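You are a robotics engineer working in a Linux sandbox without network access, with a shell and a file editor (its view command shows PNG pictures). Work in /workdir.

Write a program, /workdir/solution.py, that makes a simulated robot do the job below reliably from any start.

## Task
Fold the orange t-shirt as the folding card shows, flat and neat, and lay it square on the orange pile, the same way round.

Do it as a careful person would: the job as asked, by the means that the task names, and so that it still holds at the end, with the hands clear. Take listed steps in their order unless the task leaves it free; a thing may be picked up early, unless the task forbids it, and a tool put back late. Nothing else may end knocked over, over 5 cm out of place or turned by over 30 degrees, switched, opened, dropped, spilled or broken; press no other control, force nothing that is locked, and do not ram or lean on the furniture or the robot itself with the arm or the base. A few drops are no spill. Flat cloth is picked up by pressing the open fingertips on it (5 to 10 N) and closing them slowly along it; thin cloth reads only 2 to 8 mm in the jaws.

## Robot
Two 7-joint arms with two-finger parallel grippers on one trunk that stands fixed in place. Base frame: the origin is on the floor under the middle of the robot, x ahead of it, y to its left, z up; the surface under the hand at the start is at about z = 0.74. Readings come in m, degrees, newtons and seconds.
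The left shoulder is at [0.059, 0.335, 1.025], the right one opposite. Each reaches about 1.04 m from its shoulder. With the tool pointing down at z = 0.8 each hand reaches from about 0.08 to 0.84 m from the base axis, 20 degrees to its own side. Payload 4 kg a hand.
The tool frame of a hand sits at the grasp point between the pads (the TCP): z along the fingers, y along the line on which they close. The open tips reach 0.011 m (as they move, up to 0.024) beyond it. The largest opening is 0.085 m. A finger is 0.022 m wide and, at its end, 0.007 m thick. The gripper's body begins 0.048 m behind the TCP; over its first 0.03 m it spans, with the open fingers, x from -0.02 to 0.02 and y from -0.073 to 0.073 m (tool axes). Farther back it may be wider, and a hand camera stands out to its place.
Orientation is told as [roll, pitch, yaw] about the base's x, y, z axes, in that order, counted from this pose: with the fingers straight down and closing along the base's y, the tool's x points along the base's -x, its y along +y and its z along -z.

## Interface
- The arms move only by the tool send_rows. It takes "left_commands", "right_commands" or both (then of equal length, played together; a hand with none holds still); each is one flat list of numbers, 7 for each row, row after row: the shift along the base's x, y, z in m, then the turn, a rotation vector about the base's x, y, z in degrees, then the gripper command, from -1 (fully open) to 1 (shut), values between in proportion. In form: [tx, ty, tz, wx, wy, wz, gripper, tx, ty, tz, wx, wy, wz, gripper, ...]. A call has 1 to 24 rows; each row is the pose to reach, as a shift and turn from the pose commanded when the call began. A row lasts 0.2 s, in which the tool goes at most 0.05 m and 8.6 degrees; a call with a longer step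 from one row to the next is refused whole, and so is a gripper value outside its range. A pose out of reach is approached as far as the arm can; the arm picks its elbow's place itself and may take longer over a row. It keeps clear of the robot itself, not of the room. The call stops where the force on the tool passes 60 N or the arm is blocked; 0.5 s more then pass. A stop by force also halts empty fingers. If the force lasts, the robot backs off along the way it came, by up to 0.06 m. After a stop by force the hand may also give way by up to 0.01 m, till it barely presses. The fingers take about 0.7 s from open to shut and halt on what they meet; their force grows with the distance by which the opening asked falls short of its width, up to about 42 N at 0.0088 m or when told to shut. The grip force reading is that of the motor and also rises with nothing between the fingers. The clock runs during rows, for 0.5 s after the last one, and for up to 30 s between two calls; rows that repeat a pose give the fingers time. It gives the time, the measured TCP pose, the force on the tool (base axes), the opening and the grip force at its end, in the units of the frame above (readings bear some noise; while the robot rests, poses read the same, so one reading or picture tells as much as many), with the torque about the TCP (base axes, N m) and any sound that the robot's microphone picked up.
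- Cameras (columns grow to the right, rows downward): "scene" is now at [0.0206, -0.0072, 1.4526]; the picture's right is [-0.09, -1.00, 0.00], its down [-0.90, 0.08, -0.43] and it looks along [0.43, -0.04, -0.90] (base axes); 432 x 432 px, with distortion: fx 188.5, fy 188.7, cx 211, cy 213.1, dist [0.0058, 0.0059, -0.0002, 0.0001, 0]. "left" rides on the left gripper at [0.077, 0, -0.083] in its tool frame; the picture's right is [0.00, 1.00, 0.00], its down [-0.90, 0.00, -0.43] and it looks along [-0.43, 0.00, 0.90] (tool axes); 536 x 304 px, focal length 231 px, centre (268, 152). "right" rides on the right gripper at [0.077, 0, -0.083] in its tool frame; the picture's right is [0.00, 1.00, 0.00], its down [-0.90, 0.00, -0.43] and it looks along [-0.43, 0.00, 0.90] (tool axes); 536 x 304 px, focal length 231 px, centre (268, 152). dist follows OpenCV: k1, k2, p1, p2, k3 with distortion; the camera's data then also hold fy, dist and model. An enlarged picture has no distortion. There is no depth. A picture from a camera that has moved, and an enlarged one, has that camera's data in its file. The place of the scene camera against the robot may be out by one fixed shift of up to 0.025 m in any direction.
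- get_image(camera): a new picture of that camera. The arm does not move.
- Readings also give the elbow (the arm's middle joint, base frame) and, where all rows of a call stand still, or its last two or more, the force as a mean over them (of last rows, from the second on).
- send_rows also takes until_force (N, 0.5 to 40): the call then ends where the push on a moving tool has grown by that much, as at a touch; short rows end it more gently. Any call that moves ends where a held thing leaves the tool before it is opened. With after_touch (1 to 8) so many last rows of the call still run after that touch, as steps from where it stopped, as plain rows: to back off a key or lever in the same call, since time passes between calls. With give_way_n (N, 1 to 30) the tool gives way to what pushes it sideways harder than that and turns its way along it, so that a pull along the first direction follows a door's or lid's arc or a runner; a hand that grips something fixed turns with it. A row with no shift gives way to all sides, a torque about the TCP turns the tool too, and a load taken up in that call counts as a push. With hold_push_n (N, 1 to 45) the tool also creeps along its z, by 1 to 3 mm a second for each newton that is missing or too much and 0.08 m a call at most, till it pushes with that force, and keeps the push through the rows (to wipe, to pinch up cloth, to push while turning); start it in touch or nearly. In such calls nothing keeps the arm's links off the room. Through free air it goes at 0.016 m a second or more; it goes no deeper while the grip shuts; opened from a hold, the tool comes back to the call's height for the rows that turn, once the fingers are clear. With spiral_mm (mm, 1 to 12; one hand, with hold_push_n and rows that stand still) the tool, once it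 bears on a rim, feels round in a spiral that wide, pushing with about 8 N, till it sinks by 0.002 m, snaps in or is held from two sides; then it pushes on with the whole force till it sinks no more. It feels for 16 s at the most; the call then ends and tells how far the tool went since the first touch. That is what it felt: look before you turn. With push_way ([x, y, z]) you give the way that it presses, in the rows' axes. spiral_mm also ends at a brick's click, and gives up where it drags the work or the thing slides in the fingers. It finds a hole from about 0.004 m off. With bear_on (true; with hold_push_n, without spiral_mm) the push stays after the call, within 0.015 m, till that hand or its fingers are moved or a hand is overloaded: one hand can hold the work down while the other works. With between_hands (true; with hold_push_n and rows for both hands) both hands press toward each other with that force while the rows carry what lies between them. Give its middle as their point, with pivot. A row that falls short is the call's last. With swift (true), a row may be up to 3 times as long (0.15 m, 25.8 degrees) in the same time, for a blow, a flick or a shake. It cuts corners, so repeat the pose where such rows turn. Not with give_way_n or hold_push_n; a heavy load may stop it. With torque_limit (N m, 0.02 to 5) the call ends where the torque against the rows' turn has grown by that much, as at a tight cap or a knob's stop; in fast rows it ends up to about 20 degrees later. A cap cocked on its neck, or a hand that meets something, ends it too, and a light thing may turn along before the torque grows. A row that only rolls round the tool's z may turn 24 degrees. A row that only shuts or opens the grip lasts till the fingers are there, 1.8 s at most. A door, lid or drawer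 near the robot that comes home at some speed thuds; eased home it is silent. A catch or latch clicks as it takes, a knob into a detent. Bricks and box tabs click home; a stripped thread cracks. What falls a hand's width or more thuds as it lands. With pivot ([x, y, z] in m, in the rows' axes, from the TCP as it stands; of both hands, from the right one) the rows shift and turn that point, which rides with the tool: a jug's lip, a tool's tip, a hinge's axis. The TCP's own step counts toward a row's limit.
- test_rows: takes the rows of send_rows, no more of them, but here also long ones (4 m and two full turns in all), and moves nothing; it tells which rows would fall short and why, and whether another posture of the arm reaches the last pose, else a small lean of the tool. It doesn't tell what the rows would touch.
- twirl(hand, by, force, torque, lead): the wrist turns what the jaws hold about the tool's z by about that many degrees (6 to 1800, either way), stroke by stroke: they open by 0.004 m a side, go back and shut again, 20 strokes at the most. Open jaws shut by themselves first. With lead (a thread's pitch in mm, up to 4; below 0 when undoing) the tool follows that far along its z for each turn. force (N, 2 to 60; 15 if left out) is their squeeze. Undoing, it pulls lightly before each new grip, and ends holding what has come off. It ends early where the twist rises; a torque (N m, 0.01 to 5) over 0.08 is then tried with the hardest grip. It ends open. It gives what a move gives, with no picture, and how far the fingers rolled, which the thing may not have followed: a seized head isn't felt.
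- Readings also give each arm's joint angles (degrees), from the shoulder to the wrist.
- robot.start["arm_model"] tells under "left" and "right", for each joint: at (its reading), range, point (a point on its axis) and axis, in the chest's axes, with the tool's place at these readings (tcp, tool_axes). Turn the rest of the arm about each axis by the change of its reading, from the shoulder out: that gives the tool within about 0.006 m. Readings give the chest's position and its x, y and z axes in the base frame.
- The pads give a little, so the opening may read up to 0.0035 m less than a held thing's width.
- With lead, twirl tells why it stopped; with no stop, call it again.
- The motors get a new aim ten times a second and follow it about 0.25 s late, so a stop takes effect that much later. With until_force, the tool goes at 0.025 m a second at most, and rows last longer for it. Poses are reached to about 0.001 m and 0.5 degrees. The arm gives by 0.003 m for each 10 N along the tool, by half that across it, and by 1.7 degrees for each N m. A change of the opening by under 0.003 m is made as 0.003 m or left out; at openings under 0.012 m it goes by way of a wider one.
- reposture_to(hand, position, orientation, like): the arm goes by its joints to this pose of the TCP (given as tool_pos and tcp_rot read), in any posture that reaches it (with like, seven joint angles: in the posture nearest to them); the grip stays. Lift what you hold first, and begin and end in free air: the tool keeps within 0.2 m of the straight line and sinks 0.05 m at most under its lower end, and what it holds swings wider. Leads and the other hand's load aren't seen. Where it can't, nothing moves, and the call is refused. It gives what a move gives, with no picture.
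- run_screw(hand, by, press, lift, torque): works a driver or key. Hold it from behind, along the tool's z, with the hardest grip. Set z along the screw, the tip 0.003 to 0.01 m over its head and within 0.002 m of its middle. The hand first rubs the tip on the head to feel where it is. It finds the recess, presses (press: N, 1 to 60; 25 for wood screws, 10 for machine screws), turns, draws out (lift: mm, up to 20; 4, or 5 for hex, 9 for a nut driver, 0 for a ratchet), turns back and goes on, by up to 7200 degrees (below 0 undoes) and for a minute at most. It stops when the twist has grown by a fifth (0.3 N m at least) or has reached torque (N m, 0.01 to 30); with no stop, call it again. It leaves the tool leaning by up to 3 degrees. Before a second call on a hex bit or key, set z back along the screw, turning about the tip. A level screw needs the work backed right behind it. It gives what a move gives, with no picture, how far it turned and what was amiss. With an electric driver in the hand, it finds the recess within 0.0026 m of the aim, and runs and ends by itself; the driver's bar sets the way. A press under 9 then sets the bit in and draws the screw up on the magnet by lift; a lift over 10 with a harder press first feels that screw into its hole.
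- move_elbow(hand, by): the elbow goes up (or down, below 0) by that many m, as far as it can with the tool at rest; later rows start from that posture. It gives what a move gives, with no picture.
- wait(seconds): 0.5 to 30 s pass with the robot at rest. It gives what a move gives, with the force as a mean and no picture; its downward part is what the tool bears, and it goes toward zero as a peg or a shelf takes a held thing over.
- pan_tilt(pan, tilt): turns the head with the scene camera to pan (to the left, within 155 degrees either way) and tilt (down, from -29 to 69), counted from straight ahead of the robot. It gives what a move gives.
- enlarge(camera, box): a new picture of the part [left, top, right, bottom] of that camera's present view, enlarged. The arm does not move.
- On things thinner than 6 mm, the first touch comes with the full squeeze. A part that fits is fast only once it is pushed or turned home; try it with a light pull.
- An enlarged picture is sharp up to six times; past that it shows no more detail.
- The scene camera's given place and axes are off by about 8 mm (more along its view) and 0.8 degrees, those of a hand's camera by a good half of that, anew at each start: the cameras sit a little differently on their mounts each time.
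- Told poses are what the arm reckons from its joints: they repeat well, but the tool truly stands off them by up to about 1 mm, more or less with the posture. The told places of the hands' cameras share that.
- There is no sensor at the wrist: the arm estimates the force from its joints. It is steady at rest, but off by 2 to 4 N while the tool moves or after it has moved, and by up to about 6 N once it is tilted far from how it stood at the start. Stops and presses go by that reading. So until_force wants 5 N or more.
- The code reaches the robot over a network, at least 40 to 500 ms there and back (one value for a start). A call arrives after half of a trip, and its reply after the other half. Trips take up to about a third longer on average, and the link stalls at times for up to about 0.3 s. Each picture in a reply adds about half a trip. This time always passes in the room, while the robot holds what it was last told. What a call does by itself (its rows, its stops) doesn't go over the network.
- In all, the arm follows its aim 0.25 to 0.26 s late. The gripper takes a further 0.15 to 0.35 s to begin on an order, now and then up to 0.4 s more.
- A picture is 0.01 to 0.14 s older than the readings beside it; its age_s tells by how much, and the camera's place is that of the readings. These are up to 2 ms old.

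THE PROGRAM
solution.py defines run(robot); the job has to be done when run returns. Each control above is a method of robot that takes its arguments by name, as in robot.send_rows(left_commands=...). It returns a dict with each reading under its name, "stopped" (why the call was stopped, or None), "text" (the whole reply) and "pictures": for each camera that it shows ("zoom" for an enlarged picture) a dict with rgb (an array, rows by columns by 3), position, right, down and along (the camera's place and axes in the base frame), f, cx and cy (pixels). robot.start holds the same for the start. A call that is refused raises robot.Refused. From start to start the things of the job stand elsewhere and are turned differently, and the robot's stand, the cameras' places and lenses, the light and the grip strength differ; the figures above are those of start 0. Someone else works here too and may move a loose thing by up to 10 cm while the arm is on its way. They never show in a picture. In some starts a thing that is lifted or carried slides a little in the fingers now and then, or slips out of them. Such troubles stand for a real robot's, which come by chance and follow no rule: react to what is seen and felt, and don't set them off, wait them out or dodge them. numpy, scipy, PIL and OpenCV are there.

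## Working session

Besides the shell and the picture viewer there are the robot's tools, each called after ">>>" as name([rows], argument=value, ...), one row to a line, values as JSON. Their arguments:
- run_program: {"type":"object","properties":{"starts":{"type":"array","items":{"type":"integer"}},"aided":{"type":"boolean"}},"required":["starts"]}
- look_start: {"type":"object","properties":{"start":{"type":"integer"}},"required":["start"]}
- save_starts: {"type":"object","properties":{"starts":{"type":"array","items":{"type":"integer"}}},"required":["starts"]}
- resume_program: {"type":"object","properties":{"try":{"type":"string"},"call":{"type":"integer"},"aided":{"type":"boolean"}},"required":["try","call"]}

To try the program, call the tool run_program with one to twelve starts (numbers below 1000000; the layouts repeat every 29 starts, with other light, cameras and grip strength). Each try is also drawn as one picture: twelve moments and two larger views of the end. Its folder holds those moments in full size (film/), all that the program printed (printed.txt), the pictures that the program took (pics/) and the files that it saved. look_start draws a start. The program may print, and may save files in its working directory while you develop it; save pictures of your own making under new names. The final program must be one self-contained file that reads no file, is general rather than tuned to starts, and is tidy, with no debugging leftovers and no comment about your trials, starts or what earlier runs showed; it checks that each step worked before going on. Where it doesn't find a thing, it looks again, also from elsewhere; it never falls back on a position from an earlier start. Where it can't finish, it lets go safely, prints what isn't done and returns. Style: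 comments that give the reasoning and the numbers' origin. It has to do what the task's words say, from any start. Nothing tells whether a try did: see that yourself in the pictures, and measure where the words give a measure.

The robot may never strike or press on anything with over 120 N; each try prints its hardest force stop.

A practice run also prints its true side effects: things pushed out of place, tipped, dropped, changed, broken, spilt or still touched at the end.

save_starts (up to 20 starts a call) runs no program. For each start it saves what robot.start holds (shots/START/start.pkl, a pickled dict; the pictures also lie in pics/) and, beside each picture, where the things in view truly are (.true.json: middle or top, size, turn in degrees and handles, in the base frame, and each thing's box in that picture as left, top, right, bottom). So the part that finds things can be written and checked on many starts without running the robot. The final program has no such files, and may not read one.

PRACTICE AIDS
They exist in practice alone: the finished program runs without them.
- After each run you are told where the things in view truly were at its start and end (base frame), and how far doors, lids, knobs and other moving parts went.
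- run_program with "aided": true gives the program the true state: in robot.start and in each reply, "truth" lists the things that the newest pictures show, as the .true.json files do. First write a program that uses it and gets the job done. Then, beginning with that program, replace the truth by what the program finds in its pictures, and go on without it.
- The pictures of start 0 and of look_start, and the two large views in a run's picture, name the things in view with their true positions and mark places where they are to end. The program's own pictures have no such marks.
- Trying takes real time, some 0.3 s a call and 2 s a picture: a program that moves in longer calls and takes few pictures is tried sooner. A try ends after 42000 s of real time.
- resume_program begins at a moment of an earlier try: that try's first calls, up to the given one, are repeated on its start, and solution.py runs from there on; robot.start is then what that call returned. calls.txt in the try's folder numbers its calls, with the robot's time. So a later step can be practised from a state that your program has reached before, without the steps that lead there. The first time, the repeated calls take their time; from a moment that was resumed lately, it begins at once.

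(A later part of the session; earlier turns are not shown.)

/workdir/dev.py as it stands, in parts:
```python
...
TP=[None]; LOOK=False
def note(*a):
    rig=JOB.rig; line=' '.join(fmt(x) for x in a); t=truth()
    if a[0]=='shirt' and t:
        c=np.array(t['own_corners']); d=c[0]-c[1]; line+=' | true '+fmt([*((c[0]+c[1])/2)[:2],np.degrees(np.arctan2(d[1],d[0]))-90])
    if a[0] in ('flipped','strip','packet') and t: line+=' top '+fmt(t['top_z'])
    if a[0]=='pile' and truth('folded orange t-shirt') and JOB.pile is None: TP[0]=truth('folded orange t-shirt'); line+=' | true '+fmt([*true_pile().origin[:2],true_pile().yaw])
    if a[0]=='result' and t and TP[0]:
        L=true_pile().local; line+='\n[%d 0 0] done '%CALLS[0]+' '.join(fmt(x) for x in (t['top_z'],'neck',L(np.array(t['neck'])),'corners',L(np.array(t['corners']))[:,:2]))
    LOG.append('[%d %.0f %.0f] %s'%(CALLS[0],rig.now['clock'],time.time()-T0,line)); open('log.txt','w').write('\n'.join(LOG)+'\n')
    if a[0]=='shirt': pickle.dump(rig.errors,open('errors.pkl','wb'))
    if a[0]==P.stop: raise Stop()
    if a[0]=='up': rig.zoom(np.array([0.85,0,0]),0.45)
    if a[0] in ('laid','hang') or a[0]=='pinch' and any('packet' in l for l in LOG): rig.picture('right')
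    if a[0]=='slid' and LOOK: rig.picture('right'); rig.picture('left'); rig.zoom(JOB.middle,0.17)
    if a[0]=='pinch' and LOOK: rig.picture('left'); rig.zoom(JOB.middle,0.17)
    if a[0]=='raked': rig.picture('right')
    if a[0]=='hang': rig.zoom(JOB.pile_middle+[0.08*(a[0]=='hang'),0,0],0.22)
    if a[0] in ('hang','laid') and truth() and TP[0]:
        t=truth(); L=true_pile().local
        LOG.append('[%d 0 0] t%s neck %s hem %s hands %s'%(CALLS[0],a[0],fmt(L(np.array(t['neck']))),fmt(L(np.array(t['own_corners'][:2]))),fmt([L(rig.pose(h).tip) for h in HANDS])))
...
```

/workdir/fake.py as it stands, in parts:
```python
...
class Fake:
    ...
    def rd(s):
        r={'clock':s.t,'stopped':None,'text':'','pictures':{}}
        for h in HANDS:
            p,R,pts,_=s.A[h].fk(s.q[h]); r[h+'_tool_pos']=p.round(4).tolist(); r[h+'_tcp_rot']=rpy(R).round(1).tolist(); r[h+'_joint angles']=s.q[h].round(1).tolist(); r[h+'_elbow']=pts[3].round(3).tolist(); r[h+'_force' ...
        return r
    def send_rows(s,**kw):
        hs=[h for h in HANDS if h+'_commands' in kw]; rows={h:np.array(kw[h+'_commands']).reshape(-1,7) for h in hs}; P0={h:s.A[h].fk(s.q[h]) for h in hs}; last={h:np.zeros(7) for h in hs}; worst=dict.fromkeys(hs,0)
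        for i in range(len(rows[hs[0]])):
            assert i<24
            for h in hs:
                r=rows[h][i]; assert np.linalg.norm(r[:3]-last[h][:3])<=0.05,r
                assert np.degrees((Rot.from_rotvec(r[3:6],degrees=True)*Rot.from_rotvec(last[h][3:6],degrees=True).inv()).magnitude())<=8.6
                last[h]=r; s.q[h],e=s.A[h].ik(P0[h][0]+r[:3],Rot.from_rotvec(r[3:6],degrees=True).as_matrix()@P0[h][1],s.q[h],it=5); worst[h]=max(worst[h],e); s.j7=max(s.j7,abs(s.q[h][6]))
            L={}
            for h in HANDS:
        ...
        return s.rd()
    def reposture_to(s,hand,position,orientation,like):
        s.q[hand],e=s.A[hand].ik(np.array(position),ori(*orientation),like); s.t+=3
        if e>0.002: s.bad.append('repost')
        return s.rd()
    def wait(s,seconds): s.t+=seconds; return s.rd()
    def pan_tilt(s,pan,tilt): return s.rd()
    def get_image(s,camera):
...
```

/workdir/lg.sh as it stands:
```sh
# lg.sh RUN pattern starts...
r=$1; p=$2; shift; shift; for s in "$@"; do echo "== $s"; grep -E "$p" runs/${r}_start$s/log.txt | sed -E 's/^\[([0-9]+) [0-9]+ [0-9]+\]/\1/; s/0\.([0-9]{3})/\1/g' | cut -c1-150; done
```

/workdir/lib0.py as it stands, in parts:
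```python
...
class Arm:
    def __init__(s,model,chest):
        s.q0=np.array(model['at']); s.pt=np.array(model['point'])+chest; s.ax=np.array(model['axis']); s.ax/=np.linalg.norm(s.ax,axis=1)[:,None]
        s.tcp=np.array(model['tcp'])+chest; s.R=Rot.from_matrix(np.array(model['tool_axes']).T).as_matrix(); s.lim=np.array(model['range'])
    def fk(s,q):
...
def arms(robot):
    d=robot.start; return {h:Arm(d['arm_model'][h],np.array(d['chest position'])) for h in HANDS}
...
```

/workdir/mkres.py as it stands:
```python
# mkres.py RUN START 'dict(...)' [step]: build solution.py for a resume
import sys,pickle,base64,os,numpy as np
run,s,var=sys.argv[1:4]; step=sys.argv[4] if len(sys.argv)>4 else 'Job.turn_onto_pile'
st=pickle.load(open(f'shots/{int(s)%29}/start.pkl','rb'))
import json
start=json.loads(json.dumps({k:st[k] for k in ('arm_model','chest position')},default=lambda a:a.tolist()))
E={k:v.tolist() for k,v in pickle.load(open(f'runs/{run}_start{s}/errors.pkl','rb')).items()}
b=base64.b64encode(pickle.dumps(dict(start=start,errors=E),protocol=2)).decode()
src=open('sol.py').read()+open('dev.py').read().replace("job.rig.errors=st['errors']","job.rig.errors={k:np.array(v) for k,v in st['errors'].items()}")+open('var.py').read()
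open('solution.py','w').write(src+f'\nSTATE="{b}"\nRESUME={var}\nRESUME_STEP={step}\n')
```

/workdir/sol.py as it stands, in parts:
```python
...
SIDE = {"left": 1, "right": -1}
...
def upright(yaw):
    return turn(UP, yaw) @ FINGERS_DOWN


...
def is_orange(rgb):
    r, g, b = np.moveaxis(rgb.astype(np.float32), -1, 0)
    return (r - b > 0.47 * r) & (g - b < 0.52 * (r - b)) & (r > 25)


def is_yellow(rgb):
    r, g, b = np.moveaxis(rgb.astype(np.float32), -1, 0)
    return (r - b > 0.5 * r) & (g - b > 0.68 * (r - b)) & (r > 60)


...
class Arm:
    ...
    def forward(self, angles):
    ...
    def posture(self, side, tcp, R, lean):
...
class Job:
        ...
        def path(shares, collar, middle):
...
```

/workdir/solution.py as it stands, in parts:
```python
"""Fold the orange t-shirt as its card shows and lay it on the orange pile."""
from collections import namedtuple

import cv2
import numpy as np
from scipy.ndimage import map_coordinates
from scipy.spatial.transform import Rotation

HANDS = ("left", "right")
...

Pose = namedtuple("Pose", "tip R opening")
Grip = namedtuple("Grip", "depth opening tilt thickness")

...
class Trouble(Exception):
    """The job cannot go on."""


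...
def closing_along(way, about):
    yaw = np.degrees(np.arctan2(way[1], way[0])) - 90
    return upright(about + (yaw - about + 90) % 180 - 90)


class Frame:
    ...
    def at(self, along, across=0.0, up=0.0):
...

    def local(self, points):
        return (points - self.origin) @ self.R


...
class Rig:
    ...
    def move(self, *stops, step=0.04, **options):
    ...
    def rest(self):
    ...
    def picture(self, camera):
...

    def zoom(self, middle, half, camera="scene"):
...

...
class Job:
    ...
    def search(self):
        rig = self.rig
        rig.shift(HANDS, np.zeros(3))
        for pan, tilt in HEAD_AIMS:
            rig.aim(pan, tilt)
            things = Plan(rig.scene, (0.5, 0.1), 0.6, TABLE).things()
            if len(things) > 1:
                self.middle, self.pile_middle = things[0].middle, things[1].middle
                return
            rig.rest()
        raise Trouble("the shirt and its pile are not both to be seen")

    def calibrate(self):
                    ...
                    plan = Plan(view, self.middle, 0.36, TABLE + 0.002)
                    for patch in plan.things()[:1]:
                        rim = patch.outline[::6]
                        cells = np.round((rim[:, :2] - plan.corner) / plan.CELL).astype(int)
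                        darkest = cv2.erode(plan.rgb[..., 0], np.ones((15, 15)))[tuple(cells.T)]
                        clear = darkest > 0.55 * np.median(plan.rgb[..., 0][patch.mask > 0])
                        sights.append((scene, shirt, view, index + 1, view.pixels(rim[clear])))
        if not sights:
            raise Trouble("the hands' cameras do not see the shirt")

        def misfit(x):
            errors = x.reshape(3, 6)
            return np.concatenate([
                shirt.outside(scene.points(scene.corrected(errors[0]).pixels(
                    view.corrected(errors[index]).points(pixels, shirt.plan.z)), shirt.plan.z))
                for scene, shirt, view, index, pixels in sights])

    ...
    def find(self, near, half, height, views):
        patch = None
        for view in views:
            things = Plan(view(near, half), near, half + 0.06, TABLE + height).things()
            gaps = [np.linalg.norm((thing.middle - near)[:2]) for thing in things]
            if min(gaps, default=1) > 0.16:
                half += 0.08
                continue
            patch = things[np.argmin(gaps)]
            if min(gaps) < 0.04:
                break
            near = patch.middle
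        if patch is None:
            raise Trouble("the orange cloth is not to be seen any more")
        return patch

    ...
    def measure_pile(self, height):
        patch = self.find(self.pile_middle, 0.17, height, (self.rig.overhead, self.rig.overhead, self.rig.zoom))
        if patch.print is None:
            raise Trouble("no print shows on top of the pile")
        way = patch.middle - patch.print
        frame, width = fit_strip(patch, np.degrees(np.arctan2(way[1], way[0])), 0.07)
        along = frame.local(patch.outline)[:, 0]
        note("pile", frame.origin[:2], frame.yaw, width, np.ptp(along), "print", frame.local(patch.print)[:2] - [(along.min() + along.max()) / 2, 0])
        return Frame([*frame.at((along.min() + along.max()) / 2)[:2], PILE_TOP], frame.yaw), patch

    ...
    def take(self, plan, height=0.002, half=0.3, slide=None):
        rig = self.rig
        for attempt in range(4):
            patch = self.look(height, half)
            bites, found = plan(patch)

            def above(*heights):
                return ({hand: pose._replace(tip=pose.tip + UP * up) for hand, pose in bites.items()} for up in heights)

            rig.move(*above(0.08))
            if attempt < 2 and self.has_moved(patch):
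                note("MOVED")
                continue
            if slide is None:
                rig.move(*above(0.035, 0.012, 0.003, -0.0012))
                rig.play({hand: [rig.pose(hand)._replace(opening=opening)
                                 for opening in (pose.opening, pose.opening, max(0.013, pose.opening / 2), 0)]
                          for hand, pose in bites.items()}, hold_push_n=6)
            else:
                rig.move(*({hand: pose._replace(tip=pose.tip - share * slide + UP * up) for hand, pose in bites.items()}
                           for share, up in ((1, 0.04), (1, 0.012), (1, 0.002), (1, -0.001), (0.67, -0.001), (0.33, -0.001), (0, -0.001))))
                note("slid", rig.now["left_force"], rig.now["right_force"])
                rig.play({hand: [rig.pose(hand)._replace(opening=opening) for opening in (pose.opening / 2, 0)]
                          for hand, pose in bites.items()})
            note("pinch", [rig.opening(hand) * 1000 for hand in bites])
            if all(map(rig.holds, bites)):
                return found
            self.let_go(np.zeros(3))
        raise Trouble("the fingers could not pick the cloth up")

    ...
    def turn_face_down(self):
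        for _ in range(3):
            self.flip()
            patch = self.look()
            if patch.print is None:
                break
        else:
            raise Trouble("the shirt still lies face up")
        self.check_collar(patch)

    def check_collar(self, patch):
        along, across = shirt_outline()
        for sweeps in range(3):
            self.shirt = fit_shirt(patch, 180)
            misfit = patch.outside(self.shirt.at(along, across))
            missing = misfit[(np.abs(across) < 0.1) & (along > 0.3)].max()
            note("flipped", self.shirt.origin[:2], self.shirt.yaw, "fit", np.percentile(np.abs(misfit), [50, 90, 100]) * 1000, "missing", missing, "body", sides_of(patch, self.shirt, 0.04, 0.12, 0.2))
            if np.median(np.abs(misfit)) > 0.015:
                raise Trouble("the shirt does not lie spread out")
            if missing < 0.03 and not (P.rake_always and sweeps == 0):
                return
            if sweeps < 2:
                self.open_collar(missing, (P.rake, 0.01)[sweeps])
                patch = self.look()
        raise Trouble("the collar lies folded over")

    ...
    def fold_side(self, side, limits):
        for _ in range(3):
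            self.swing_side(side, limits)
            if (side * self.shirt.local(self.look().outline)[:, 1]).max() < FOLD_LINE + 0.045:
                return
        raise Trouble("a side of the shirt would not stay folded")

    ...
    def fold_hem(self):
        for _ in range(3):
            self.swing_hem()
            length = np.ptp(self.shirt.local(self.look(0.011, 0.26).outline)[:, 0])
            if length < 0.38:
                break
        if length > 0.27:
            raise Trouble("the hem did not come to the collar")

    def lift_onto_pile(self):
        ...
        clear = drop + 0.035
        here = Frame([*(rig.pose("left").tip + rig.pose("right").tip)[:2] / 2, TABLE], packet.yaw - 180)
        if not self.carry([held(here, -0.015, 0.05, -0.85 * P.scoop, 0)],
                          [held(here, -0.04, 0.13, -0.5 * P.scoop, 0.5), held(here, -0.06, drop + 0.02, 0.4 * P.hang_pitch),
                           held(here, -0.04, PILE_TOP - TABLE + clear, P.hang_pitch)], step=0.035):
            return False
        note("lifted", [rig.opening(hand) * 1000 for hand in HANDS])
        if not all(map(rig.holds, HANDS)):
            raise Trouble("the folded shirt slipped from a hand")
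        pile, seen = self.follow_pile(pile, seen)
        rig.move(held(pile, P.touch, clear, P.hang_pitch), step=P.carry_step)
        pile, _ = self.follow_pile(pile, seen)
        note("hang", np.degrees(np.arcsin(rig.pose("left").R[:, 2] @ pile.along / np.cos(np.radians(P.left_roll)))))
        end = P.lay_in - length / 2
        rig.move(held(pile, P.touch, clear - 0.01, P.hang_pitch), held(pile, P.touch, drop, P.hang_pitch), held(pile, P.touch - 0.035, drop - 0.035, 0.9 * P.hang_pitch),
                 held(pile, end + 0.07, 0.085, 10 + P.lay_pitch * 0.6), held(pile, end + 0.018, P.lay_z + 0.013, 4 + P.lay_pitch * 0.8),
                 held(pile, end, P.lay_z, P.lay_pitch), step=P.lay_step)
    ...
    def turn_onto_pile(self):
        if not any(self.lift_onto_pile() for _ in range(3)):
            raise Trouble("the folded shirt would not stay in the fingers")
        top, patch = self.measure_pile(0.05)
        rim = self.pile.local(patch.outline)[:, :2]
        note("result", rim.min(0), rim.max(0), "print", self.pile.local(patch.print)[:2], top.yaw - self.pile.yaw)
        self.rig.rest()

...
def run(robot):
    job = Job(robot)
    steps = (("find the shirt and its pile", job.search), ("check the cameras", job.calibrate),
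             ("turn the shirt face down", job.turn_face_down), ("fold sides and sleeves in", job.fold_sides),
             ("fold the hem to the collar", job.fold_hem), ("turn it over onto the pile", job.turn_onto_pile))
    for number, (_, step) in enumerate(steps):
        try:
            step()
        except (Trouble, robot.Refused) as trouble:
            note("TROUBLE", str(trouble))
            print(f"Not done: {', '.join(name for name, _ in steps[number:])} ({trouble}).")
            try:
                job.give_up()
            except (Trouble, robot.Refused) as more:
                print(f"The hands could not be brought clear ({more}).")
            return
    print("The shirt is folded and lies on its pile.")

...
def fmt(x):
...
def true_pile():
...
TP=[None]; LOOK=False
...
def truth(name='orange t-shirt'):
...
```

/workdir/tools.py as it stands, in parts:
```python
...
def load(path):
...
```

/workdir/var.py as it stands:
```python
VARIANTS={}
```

View /workdir/v/a.png

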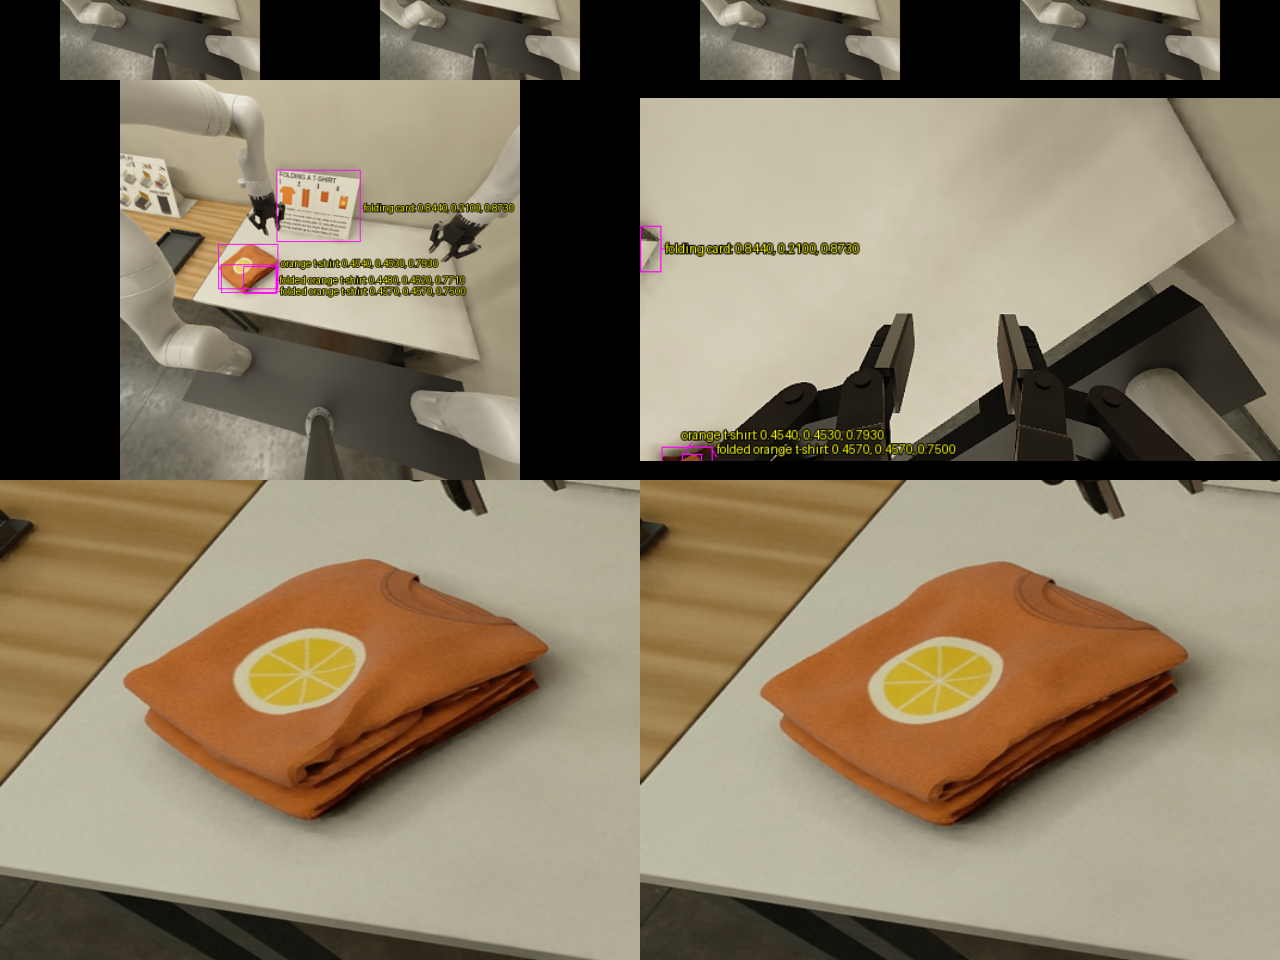

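```bash
cd /workdir && cat > pat.py <<'E'

def pat(job):
    rig=job.rig; TP[0]=truth('folded orange t-shirt'); F=true_pile()
    def tell(s):
        rig.picture('scene'); t=truth(); print(s,t['top_z'],fmt(F.local(np.array(t['neck']))),fmt(F.local(np.array(t['corners']))[:,:2]))
    tell('before'); rig.asked={h:0.04 for h in HANDS}
    R=closing_along(F.across,-135)
    for depth in (0.012,0.006):
      for al in (0.06,0.01,-0.04,-0.085):
        for ac in (-0.045,0.045):
            rig.move({'left':Pose(F.at(al,ac,0.06),R,0.045)},{'left':Pose(F.at(al,ac,0.03),R,0.045)},{'left':Pose(F.at(al,ac,depth+0.005),R,0.045)},{'left':Pose(F.at(al,ac,depth),R,0.045)})
            f=rig.now['left_force']
            rig.move({'left':Pose(F.at(al,ac,0.06),R,0.045)})
            tell('%.3f %.3f %.1f'%(al,ac,f[2]))
      rig.zoom(job.pile_middle,0.17)
    rig.rest(); tell('end')
E
cat > mkpat.sh <<'E'
python3 mkres.py $1 $2 'dict()' pat && python3 - <<'F'
s=open('/workdir/solution.py').read()
i=s.index('\nSTATE=')
open('/workdir/solution.py','w').write(s[:i]+open('/workdir/pat.py').read()+s[i:])
F
python3 -c "import solution"; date
E
bash mkpat.sh 024 131
```

```text
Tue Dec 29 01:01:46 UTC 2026
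```

>>> resume_program(try="024_start131", call=95, aided=true)

```text
start 131: the program ran to its end; ended at 233 s after 55 calls; force stops 0; side effects: none; picture: runs/026_start131/film.png
truly, at the start (base frame, m): orange t-shirt middle [0.525, -0.03, 0.742], its own corners (two of the hem, then the upper outer ends) [[0.291, 0.133, 0.742], [0.296, -0.2, 0.742], [0.644, -0.28, 0.743], [0.636, 0.224, 0.743]], the middle of its top edge [0.728, -0.027, 0.742], 100% lying open; folded orange t-shirt middle [0.448, 0.452, 0.771], turned -115.0 degrees; folded orange t-shirt middle [0.457, 0.457, 0.75], turned -118.0 degrees; folding card middle [0.844, 0.21, 0.873], turned -91.0 degrees
truly, at the end (base frame, m): orange t-shirt middle [0.454, 0.453, 0.793], its own corners (two of the hem, then the upper outer ends) [[0.55, 0.455, 0.784], [0.505, 0.376, 0.787], [0.515, 0.468, 0.796], [0.479, 0.39, 0.799]], the middle of its top edge [0.558, 0.406, 0.772], 28% lying open; folded orange t-shirt middle [0.448, 0.452, 0.771], turned -115.0 degrees; folded orange t-shirt middle [0.457, 0.457, 0.75], turned -118.0 degrees; folding card middle [0.844, 0.21, 0.873], turned -91.0 degrees
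before 0.825 0.119 0.005 -0.007 -0.094 -0.076 0.108 -0.093 0.113 0.094 -0.094 0.088
0.060 -0.045 1.8 0.823 0.119 0.005 -0.009 -0.094 -0.076 0.110 -0.093 0.114 0.094 -0.094 0.088
0.060 0.045 3.7 0.823 0.120 0.004 -0.010 -0.094 -0.076 0.110 -0.093 0.113 0.094 -0.094 0.088
0.010 -0.045 2.2 0.818 0.120 0.004 -0.010 -0.094 -0.076 0.109 -0.095 0.113 0.094 -0.094 0.088
0.010 0.045 3.1 0.818 0.120 0.005 -0.008 -0.094 -0.076 0.110 -0.093 0.113 0.094 -0.094 0.088
-0.040 -0.045 2.6 0.816 0.119 0.005 -0.008 -0.094 -0.077 0.110 -0.093 0.113 0.094 -0.094 0.088
-0.040 0.045 2.6 0.816 0.119 0.005 -0.008 -0.094 -0.077 0.110 -0.093 0.113 0.094 -0.094 0.088
-0.085 -0.045 2.0 0.816 0.119 0.005 -0.008 -0.097 -0.078 0.110 -0.093 0.113 0.094 -0.094 0.088
-0.085 0.045 2.5 0.816 0.119 0.005 -0.008 -0.097 -0.077 0.110 -0.093 0.113 0.094 -0.096 0.088
0.060 -0.045 4.6 0.814 0.120 0.004 -0.010 -0.097 -0.078 0.110 -0.094 0.113 0.094 -0.095 0.088
0.060 0.045 4.8 0.814 0.120 0.004 -0.011 -0.096 -0.078 0.110 -0.094 0.114 0.094 -0.095 0.088
0.010 -0.045 4.4 0.812 0.120 0.004 -0.010 -0.096 -0.078 0.110 -0.094 0.114 0.093 -0.095 0.088
0.010 0.045 6.3 0.812 0.119 0.005 -0.010 -0.097 -0.078 0.111 -0.094 0.114 0.095 -0.095 0.088
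-0.040 -0.045 4.3 0.812 0.119 0.005 -0.010 -0.097 -0.077 0.111 -0.094 0.114 0.094 -0.095 0.088
-0.040 0.045 6.6 0.811 0.119 0.005 -0.010 -0.097 -0.077 0.111 -0.094 0.114 0.094 -0.095 0.088
-0.085 -0.045 5.8 0.811 0.119 0.005 -0.010 -0.098 -0.078 0.111 -0.094 0.114 0.094 -0.095 0.088
-0.085 0.045 5.4 0.811 0.119 0.005 -0.010 -0.098 -0.078 0.111 -0.094 0.114 0.094 -0.096 0.088
end 0.811 0.119 0.005 -0.010 -0.098 -0.078 0.111 -0.094 0.114 0.094 -0.096 0.088
```

```bash
cd /workdir && python3 - <<'E'
import cv2,numpy as np,glob
fs=sorted(glob.glob('runs/026_start131/pics/*_zoom.png')); print(fs)
z=[cv2.resize(cv2.imread(f),(560,420)) for f in fs[1:3]]
cv2.imwrite('v/a.png',np.hstack(z))
E
```

```text
['runs/026_start131/pics/119_zoom.png', 'runs/026_start131/pics/146_zoom.png', 'runs/026_start131/pics/171_zoom.png', 'runs/026_start131/pics/174_zoom.png']
```

View /workdir/v/a.png

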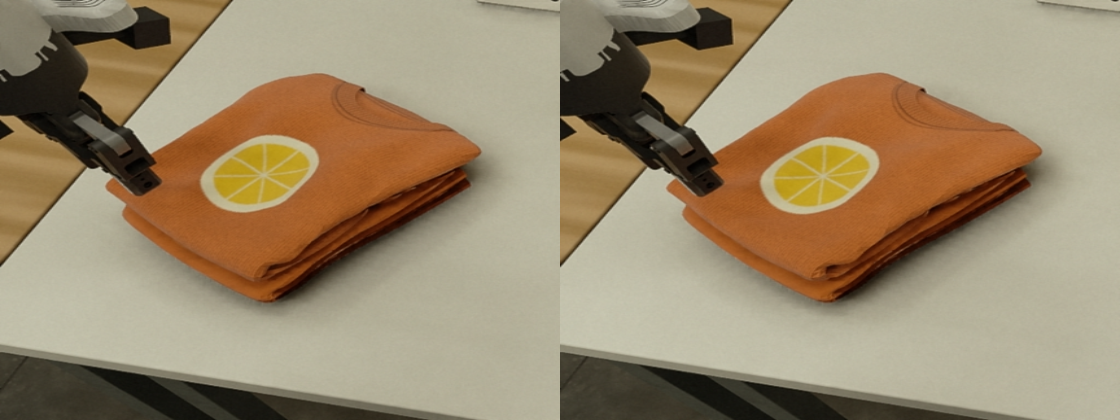

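```bash
cd /workdir && bash lg.sh 024 'strip|packet|thang|tlaid|lifted|half' 122 126 127 128 130 131 132 134 135 138 139 140 | cut -c1-130
```

```text
== 122
51 strip 157 164 166 166 158 225 230 218 -001 000 179.4 collar 003 top 774
57 half -010 004
70 packet 170 217 112 114 181.7 top 780
77 lifted 7.7 7.7
82 thang neck 136 -004 030 hem 117 035 023 113 -032 027 hands 110 055 207 108 -055 208
84 tlaid neck 105 -005 001 hem 094 040 005 091 -027 006 hands -055 056 045 -054 -055 045
== 126
62 strip 163 175 177 176 159 228 225 215 -001 001 182.7 collar 004 top 782
68 half -010 -001
81 packet 176 220 115 114 182.5 top 776
88 lifted 6.8 6.8
93 thang neck 137 017 027 hem 109 043 035 117 -028 038 hands 107 059 210 108 -054 211
95 tlaid neck 109 021 001 hem 069 049 013 084 -020 006 hands -060 057 046 -059 -054 046
== 127
52 strip 164 168 168 168 163 231 228 218 000 000 183.4 collar 001 top 775
58 half -010 000
71 packet 169 221 112 113 183.2 top 780
78 lifted 8.1 7.0
83 thang neck 127 008 025 hem 103 035 035 102 -009 042 hands 109 057 210 109 -054 212
85 tlaid neck 110 010 001 hem 078 036 007 083 -010 005 hands -057 057 045 -056 -054 045
== 128
51 strip 163 168 170 171 164 223 224 221 001 001 180.1 collar -003 top 774
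57 half -010 -001
70 packet 173 221 108 108 180.7 top 777
77 lifted 7.3 7.5
82 thang neck 133 001 022 hem 113 026 033 110 -027 034 hands 111 055 211 110 -056 212
84 tlaid neck 114 001 000 hem 080 029 005 083 -030 005 hands -056 056 044 -057 -053 044
== 130
52 strip 162 167 170 169 166 226 218 226 001 002 184.0 collar -005 top 790
58 half -010 001
71 packet 170 224 106 106 184.7 top 778
78 lifted 7.5 7.1
83 thang neck 130 010 021 hem 104 040 028 107 -024 028 hands 109 057 214 108 -053 213
85 tlaid neck 113 009 000 hem 088 040 005 089 -030 003 hands -060 055 045 -059 -054 045
== 131
52 strip 169 176 177 174 164 218 221 228 -001 -002 181.9 collar -002 top 769
58 half -013 000
71 packet 177 222 106 108 182.0 top 779
78 lifted 6.6 7.0
83 thang neck 136 -005 025 hem 115 037 028 111 -039 041 hands 111 058 213 110 -053 213
85 tlaid neck 119 005 -007 hem 091 044 006 079 -044 007 hands -057 057 045 -058 -053 044
== 132
51 strip 163 167 174 173 165 220 216 225 -001 -001 183.1 collar -007 top 782
57 half -011 002
70 packet 173 223 103 106 182.1 top 778
77 lifted 6.8 6.8
82 thang neck 153 013 039 hem 128 035 038 128 -020 052 hands 107 055 213 109 -054 213
84 tlaid neck 116 006 -004 hem 100 030 009 086 -026 012 hands -059 055 046 -058 -056 046
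== 134
53 strip 154 161 162 164 162 227 221 223 -001 001 180.6 collar 004 top 774
59 half -012 001
72 packet 164 220 107 104 177.8 top 780
79 lifted 7.0 6.7
84 thang neck 135 005 030 hem 118 028 033 113 -021 036 hands 109 055 210 108 -055 211
86 tlaid neck 100 013 001 hem 080 043 013 063 -020 015 hands -058 056 046 -058 -054 044
== 135
62 strip 160 169 174 177 173 223 216 218 -000 001 183.0 collar -004 top 769
68 half -009 003
81 packet 178 225 107 108 182.2 top 779
88 lifted 7.2 8.0
93 thang neck 137 -012 025 hem 109 029 040 110 -022 040 hands 111 055 215 111 -055 215
95 tlaid neck 112 -009 000 hem 065 032 010 075 -024 005 hands -057 057 046 -059 -053 045
== 138
59 strip 165 172 176 175 172 218 217 222 000 001 181.9 collar -009 top 774
65 half -010 001
78 packet 179 219 106 104 181.9 top 781
85 lifted 6.8 6.8
90 thang neck 126 021 026 hem 107 052 027 112 -028 044 hands 110 056 209 109 -054 211
92 tlaid neck 105 018 002 hem 079 057 004 079 -031 010 hands -057 056 045 -056 -055 045
== 139
52 strip 162 167 170 170 163 223 224 220 -001 000 184.1 collar -004 top 776
58 half -011 -000
71 packet 171 225 105 110 182.7 top 778
78 lifted 7.2 7.2
83 thang neck 131 018 029 hem 109 036 042 105 -025 055 hands 109 055 215 109 -056 215
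85 tlaid neck 113 018 000 hem 078 040 002 060 -023 007 hands -058 055 045 -059 -055 045
== 140
51 strip 164 171 173 172 162 217 218 227 -000 001 181.5 collar -004 top 769
57 half -012 001
70 packet 174 223 106 108 180.4 top 777
77 lifted 6.7 7.1
82 thang neck 134 010 024 hem 111 033 029 110 -028 031 hands 111 056 213 109 -054 213
84 tlaid neck 116 005 -002 hem 086 032 005 086 -031 011 hands -058 057 044 -058 -053 046
```

```bash
cd /workdir && cat pick.py; python3 pick.py 024 126,128,135,138 hang:0:zoom:0 4 0.7; cp v/a.png v/b.png; python3 pick.py 024 126,128,135,138 hang:0:right:0 4 0.56;  python3 - <<'E'
import cv2,numpy as np
a=cv2.imread('v/a.png');b=cv2.imread('v/b.png');W=max(a.shape[1],b.shape[1])
cv2.imwrite('v/a.png',np.vstack([np.pad(i,((0,0),(0,W-i.shape[1]),(0,0))) for i in (b,a)]))
E
```

```text
# pick.py RUN starts note offset ncol scale [cam] [out]: the picture(s) taken at/after a log note (offset: nth picture of that camera from the note's call on)
import sys,glob,re
from tools import *
run,starts,spec,n,sc=sys.argv[1:6]; out=sys.argv[6] if len(sys.argv)>6 else 'v/a.png'; ims=[]
def pictures(s):
    calls=[l.split() for l in open(f'runs/{run}_start{s}/calls.txt') if l[:1].isdigit() or l[:1]==' ']
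    took=[int(c[0]) for c in calls if c[3] in ('get_image','enlarge')]
    fs=sorted(f for f in glob.glob(f'runs/{run}_start{s}/pics/*.png') if '/000_' not in f)
    return list(zip(took[::-1],fs[::-1]))[::-1]
for s in starts.split(','):
    ps=pictures(s); log=[(int(l[1:].split()[0]),l.split('] ')[1].split()[0]) for l in open(f'runs/{run}_start{s}/log.txt')]
    for item in spec.split(','):
        name,k,cam,off=item.split(':'); cs=[c for c,w in log if w==name]; f=None
        try:
            c=cs[int(k)]; off=int(off); sel=[f for t,f in ps if f.endswith(cam+'.png') and (t>c if off>=0 else t<=c)]; f=sel[off]
        except IndexError: pass
        if f is None: ims.append(np.zeros((10,10,3),'u1')); continue
        im=cv2.imread(f)[...,::-1]; im=np.clip(im*(185/np.percentile(im,90)),0,255).astype('u1'); im=cv2.resize(im,None,fx=float(sc),fy=float(sc),interpolation=cv2.INTER_AREA)
        cv2.putText(im,s+':'+f.split('/')[-1][:5],(3,14),0,0.5,(0,255,0),1); ims.append(im)
save(out,tile(ims,int(n)))
```

View /workdir/v/a.png

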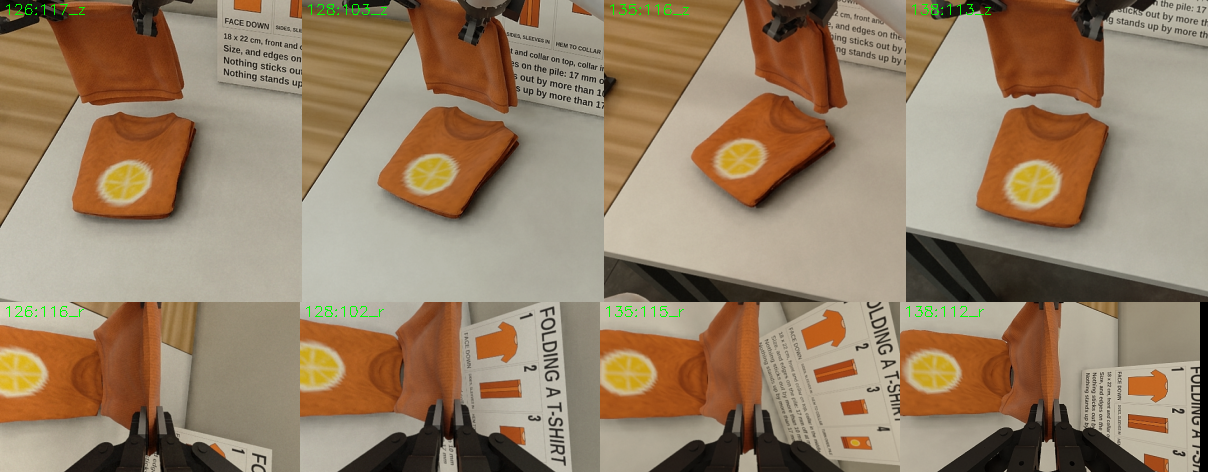

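```bash
cd /workdir && python3 - <<'E'
import pickle,numpy as np,sol
st=pickle.load(open('shots/0/start.pkl','rb'))
for h in sol.HANDS:
    A=sol.Arm(st['arm_model'][h],np.array(st['chest position'])); print(h,A.shoulder,A.limits.tolist())
    R=sol.upright(-135*sol.SIDE[h]); tcp=np.array([0.5,0.3*sol.SIDE[h],0.98])-sol.TIP*R[:,2]
    for lean in (-20,0,5,20):
        q=A.posture(sol.SIDE[h],tcp,R,lean); at,_,pts,_=A.forward(q); print(lean,q.round(),pts[3].round(3))
    print(np.linalg.norm(pts[3]-pts[1]),np.linalg.norm(pts[5]-pts[3]),np.linalg.norm(at-pts[5]))
E
python3 - <<'E'
import sys; sys.path.insert(0,'/workdir')
import os; os.chdir('/workdir')
import cv2,numpy as np,sol,glob
for n in (0,5,9,17,22):
    im=cv2.imread(f'shots/{n}/pics/000_scene.png')[...,::-1]
    for m,name in ((sol.is_orange(im),'or'),(sol.is_yellow(im),'ye')):
        c=np.median(im[m],0); r,g,b=c; print(n,name,c,round((r-b)/r,2),round((g-b)/(r-b),2))
E
```

```text
left [0.0595 0.3301 1.0249] [[-175.0, 175.0], [-126.0, 126.0], [-175.0, 175.0], [2.0, 145.0], [-175.0, 175.0], [-117.0, 117.0], [-175.0, 175.0]]
-20 [-10.  22. -20.  89.   8.  71. -56.] [0.21  0.363 1.417]
0 [  4.  20.   0.  90.   0.  70. -49.] [0.205 0.326 1.42 ]
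5 [  7.  20.   5.  90.  -2.  70. -47.] [0.205 0.317 1.42 ]
20 [ 18.  20.  20.  90.  -7.  71. -42.] [0.204 0.29  1.418]
0.42078097812507353 0.31444458815323556 0.3095014140659459
right [ 0.0576 -0.3299  1.0249] [[-175.0, 175.0], [-126.0, 126.0], [-175.0, 175.0], [2.0, 145.0], [-175.0, 175.0], [-117.0, 117.0], [-175.0, 175.0]]
-20 [-10.  22. -20.  89.   8.  71. -56.] [ 0.21  -0.363  1.417]
0 [  4.  20.   0.  90.   0.  70. -49.] [ 0.205 -0.326  1.42 ]
5 [  7.  20.   5.  90.  -2.  70. -47.] [ 0.205 -0.317  1.42 ]
20 [ 18.  20.  20.  90.  -7.  71. -42.] [ 0.204 -0.289  1.418]
0.4208004560847144 0.3144218021635934 0.309500619370375
0 or [147.  80.  33.] 0.78 0.41
0 ye [187. 157.  57.] 0.7 0.77
5 or [176. 101.  48.] 0.73 0.41
5 ye [212. 186.  77.] 0.64 0.81
9 or [167.  97.  47.] 0.72 0.42
9 ye [201. 175.  71.] 0.65 0.8
17 or [182. 103.  46.] 0.75 0.42
17 ye [213.  181.   70.5] 0.67 0.78
22 or [160.  88.  36.] 0.78 0.42
22 ye [195. 164.  62.] 0.68 0.77
```

```bash
cd /workdir && cp sol.py sol_024b.py && cat > sol.py <<'EOF'
"""Fold the orange t-shirt as its card shows and lay it on the orange pile.

The card reads: 1 face down, 2 sides and sleeves in, 3 hem to collar, 4 turn over, pile; 18 x 22 cm,
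front and collar on top, size and edges 17 mm off at most. The shirt is found face up with its hem
to the robot. Both hands make each step together, from a fresh picture, and a picture after the step
tells whether it has to be made again. Lengths are in m, angles in degrees, forces in N.
"""
from collections import namedtuple

import cv2
import numpy as np
from scipy.ndimage import map_coordinates
from scipy.spatial.transform import Rotation

HANDS = ("left", "right")
SIDE = {"left": 1, "right": -1}
AHEAD, LEFT, UP = np.eye(3)

# From the robot's description. Hands are placed by their fingertips, since these meet the cloth.
FINGERS_DOWN = np.diag([-1.0, 1.0, -1.0])           # the tool's axes at roll = pitch = yaw = 0
TABLE = 0.74
FULL_OPENING = 0.085
TIP = 0.024                                         # shut tips reach this far beyond the TCP,
TIP_RETREAT = 0.013                                 # wide open ones this much less
HALF_FINGER = 0.011                                 # half a finger's width
HAND_CAMERA = np.array([0.077, 0, -0.083 - TIP])    # from the fingertips, in tool axes

# From the arm model: the wrist lies 0.31 behind the TCP. Upper arm (0.42) and forearm (0.314) put it
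# 0.24 to 0.734 from the shoulder within the elbow's range; some 0.02 is kept spare at either end.
WRIST = 0.31 + TIP
NEAREST, FARTHEST = 0.265, 0.715
# The third joint chooses the elbow's place: the right one keeps in, since a wall stands on that
# side, and the left one leans out to leave room when both hands work on the left.
ELBOW_LEAN = {"left": -20, "right": 5}

# The spread shirt's outline, measured flat, as (from the hem, from the middle line): hem, armpit,
# cuff, shoulder seam, collar tip, neck.
HALF_SHIRT = np.array([(0, 0), (0, 0.166), (0.258, 0.167), (0.248, 0.203), (0.337, 0.258),
                       (0.349, 0.245), (0.395, 0.165), (0.433, 0.072), (0.448, 0.054),
                       (0.438, 0.04), (0.433, 0)])
LENGTH, HALF_BODY, COLLAR_TIP = 0.448, 0.166, 0.054

# From the card: the folded shirt's length and width, and how far its edges may be off.
FOLDED = np.array([0.22, 0.18])
ALLOWED = 0.017
FOLD_LINE = FOLDED[1] / 2
# The pile is two folded shirts of 0.021 each.
PILE_HEIGHT = 0.042

# Pan and tilt of the head: the table's middle (twice, as the arms may hide it at first), then to
# either side and farther out.
HEAD_AIMS = ((12, 58), (12, 58), (-15, 55), (40, 55), (12, 42))

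Pose = namedtuple("Pose", "tip R opening")

# A pinch straddles an edge: the inner finger lands on the cloth, `depth` inside the edge, the outer
# one on the table just outside, so that every layer ends between them. The hand tilts by about the
# cloth's thickness over the opening, to touch with both. More layers want a deeper bite.
Grip = namedtuple("Grip", "depth opening tilt thickness")
SHOULDER_GRIP = Grip(0.017, 0.025, 2, 0.002)
CORNER_GRIP = Grip(0.021, 0.026, 3, 0.002)
CUFF_GRIP = Grip(0.024, 0.030, 3, 0.002)
HEM_GRIP = Grip(0.027, 0.031, 7, 0.004)
PINCH_FORCE = 6     # the task gives 5 to 10 for flat cloth
HOLDS = 0.0014      # thin cloth reads about 0.002 or more in the jaws, empty ones next to nothing


class Trouble(Exception):
    """The job cannot go on."""


def note(*a):
    pass


# ---------------------------------------------------------------- geometry

def turn(axis, degrees):
    axis = np.asarray(axis, float)
    return Rotation.from_rotvec(axis / np.linalg.norm(axis) * np.radians(degrees)).as_matrix()


def upright(yaw):
    return turn(UP, yaw) @ FINGERS_DOWN


def closing_along(way, about):
    """Fingers down and closing along `way`; of the two such yaws, the one nearer to `about`."""
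    yaw = np.degrees(np.arctan2(way[1], way[0])) - 90
    return upright(about + (yaw - about + 90) % 180 - 90)


class Frame:
    """Level axes on a piece of cloth: `along` points to its collar, `across` to the left of that."""

    def __init__(self, origin, yaw):
        self.origin, self.yaw, self.R = np.array(origin, float), yaw, turn(UP, yaw)
        self.along, self.across = self.R[:, 0], self.R[:, 1]

    def at(self, along, across=0.0, up=0.0):
        return self.origin + np.stack(np.broadcast_arrays(along, across, up), -1) @ self.R.T

    def local(self, points):
        return (points - self.origin) @ self.R


def robust_fit(misfit, spread, scales):
    """The x that makes misfit(x) small, x being expected within `spread` of zero.

    Gauss-Newton with Cauchy weights: misfits beyond the scale count little, so wrinkles and hidden
    edges do not pull the fit. The scales go from coarse to fine. Neighbouring points of an outline
    err alike, so all of them together count as 100 independent ones.
    """
    spread = np.asarray(spread, float)
    x = np.zeros(len(spread))
    for scale in scales:
        for _ in range(5):
            r = misfit(x)
            slope = np.stack([(misfit(x + 0.02 * d) - r) / 0.02 for d in np.diag(spread)], 1)
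            weighted = slope.T * (100 / len(r) / (scale ** 2 + r ** 2))
            x = x - spread * np.linalg.solve(weighted @ slope + np.eye(len(x)), weighted @ r + x / spread)
    return x


# ------------------------------------------------------------------ seeing

class View:
    """A picture with its pinhole camera. Fine work uses enlarged ones, which have no distortion."""

    def __init__(self, picture):
        self.rgb = picture["rgb"]
        self.place = np.array(picture["position"], float)
        self.axes = np.array([picture[k] for k in ("right", "down", "along")], float)
        self.focal = np.array([picture["f"], picture.get("fy", picture["f"])])
        self.centre = np.array([picture["cx"], picture["cy"]])

    def corrected(self, error):
        """The same view with the mount's error (shift, then turn in rad; camera axes) put right."""
        view = object.__new__(View)
        view.__dict__.update(self.__dict__)
        view.place = self.place + error[:3] @ self.axes
        view.axes = Rotation.from_rotvec(error[3:]).as_matrix() @ self.axes
        return view

    def pixels(self, points):
        seen = (points - self.place) @ self.axes.T
        return seen[..., :2] / np.maximum(seen[..., 2:], 1e-3) * self.focal + self.centre

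    def points(self, pixels, z):
        """Where the pixels' rays meet the level plane at height z."""
        flat = (pixels - self.centre) / self.focal
        rays = flat @ self.axes[:2] + self.axes[2]
        return self.place + rays * ((z - self.place[2]) / rays[..., 2:])

    def colours(self, grid):
        """The colours at a grid of points, with the camera's grain smoothed away."""
        smooth = cv2.GaussianBlur(self.rgb, (3, 3), 0.6)
        return cv2.remap(smooth, self.pixels(grid).astype(np.float32), None, cv2.INTER_LINEAR)


# Ratios make the colours independent of the light. Cloth and print are both strongly saturated
# ((r - b) / r about 0.7); (g - b) / (r - b) is 0.4 for the cloth and 0.8 for the lemon on its front,
# with wood in between.
def is_orange(rgb):
    r, g, b = np.moveaxis(rgb.astype(np.float32), -1, 0)
    return (r - b > 0.47 * r) & (g - b < 0.52 * (r - b)) & (r > 25)


def is_yellow(rgb):
    r, g, b = np.moveaxis(rgb.astype(np.float32), -1, 0)
    return (r - b > 0.5 * r) & (g - b > 0.68 * (r - b)) & (r > 60)


class Plan:
    """A view redrawn as a map, a cell to the millimetre, of a square of the plane at height z."""

    CELL = 0.001

    def __init__(self, view, middle, half, z):
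        self.middle, self.half, self.z = middle, half, z
        self.corner = np.asarray(middle[:2]) - half
        cells = np.arange(0, 2 * half, self.CELL)
        x, y = np.meshgrid(self.corner[0] + cells, self.corner[1] + cells, indexing="ij")
        self.rgb = view.colours(np.stack([x, y, np.full_like(x, z)], -1))
        self.orange = cv2.morphologyEx(is_orange(self.rgb).astype(np.uint8), cv2.MORPH_OPEN, np.ones((3, 3)))

    def to_points(self, cells):
        flat = self.corner + np.asarray(cells) * self.CELL
        return np.concatenate([flat, np.full(flat.shape[:-1] + (1,), self.z)], -1)

    def things(self):
        """The pieces of orange cloth, largest first.

        Each grows from a core 0.025 inside the orange, which parts a sleeve from the pile that it
        touches. The least area, 0.015 m2, is well under a folded shirt's 0.04 and over that of the
        card's drawings.
        """
        solid = np.zeros_like(self.orange)
        rims, _ = cv2.findContours(self.orange, cv2.RETR_EXTERNAL, cv2.CHAIN_APPROX_NONE)
        cv2.drawContours(solid, rims, -1, 1, -1)
        cores = (cv2.distanceTransform(solid, cv2.DIST_L2, 5) * self.CELL > 0.025).astype(np.uint8)
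        gap, owner = cv2.distanceTransformWithLabels(1 - cores, cv2.DIST_L2, 5)
        masks = ((owner == label) & (solid > 0) & (gap * self.CELL < 0.07) for label in np.unique(owner[cores > 0]))
        found = [Patch(self, mask.astype(np.uint8)) for mask in masks if mask.sum() * self.CELL ** 2 > 0.015]
        return sorted(found, key=lambda patch: -patch.area)


class Patch:
    """One piece of cloth on a plan. `print` is the middle of the lemon, or None if the back is up."""

    def __init__(self, plan, mask):
        self.plan, self.mask = plan, mask
        cells = np.argwhere(mask)
        self.area = len(cells) * plan.CELL ** 2
        self.middle = plan.to_points(cells.mean(0))
        line = max(cv2.findContours(mask, cv2.RETR_EXTERNAL, cv2.CHAIN_APPROX_NONE)[0], key=len)
        self.outline = plan.to_points(line[:, 0, ::-1])
        self.field = plan.CELL * (cv2.distanceTransform(1 - mask, cv2.DIST_L2, 5)
                                  - cv2.distanceTransform(mask, cv2.DIST_L2, 5))
        # The lemon covers some 0.004 m2; a fifth of that is more than stray pixels make.
        yellow = np.argwhere(is_yellow(plan.rgb) & (self.field < -0.005))
        self.print_area = len(yellow) * plan.CELL ** 2
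        self.print = plan.to_points(yellow.mean(0)) if self.print_area > 0.0008 else None

    def outside(self, points):
        """How far the points lie outside the outline (below zero: inside)."""
        cells = (np.asarray(points)[..., :2] - self.plan.corner) / self.plan.CELL
        gaps = map_coordinates(self.field, cells.reshape(-1, 2).T, order=1, mode="nearest")
        return gaps.reshape(cells.shape[:-1])

    def farthest(self, way, near):
        """The corner that points in the direction `way`, on the outline around the point `near`."""
        gap = np.linalg.norm(self.outline - near, axis=1)
        rim = self.outline[gap < max(0.06, gap.min() + 0.02)]
        return rim[rim @ way > (rim @ way).max() - 0.002 * np.linalg.norm(way)].mean(0)

    def reach(self, start, way):
        """How far the cloth goes from `start` in the direction `way`."""
        steps = np.arange(0, 0.5, 0.0005)
        return steps[np.argmax(self.outside(start + steps[:, None] * way) > 0)]

    def sides(self, frame, *alongs):
        """The right and the left edge as `across` in the frame, averaged over these places along it."""
        return np.array([np.mean([side * self.reach(frame.at(along), side * frame.across) for along in alongs])
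                         for side in (-1, 1)])


def collar_middle(patch, shirt):
    """Where across the shirt's frame the collar's two tips centre. A tip may be curled under, so
    they are believed only as far as a spread shirt can be askew."""
    tips = [patch.farthest(shirt.along + 0.15 * side * shirt.across, shirt.at(LENGTH, side * COLLAR_TIP))
            for side in (1, -1)]
    return shirt.local(np.mean(tips, 0))[1].clip(-0.012, 0.012)


def table_edge(patch, shirt):
    """The x of the table's near edge: from the hem toward the robot, where the picture turns dark."""
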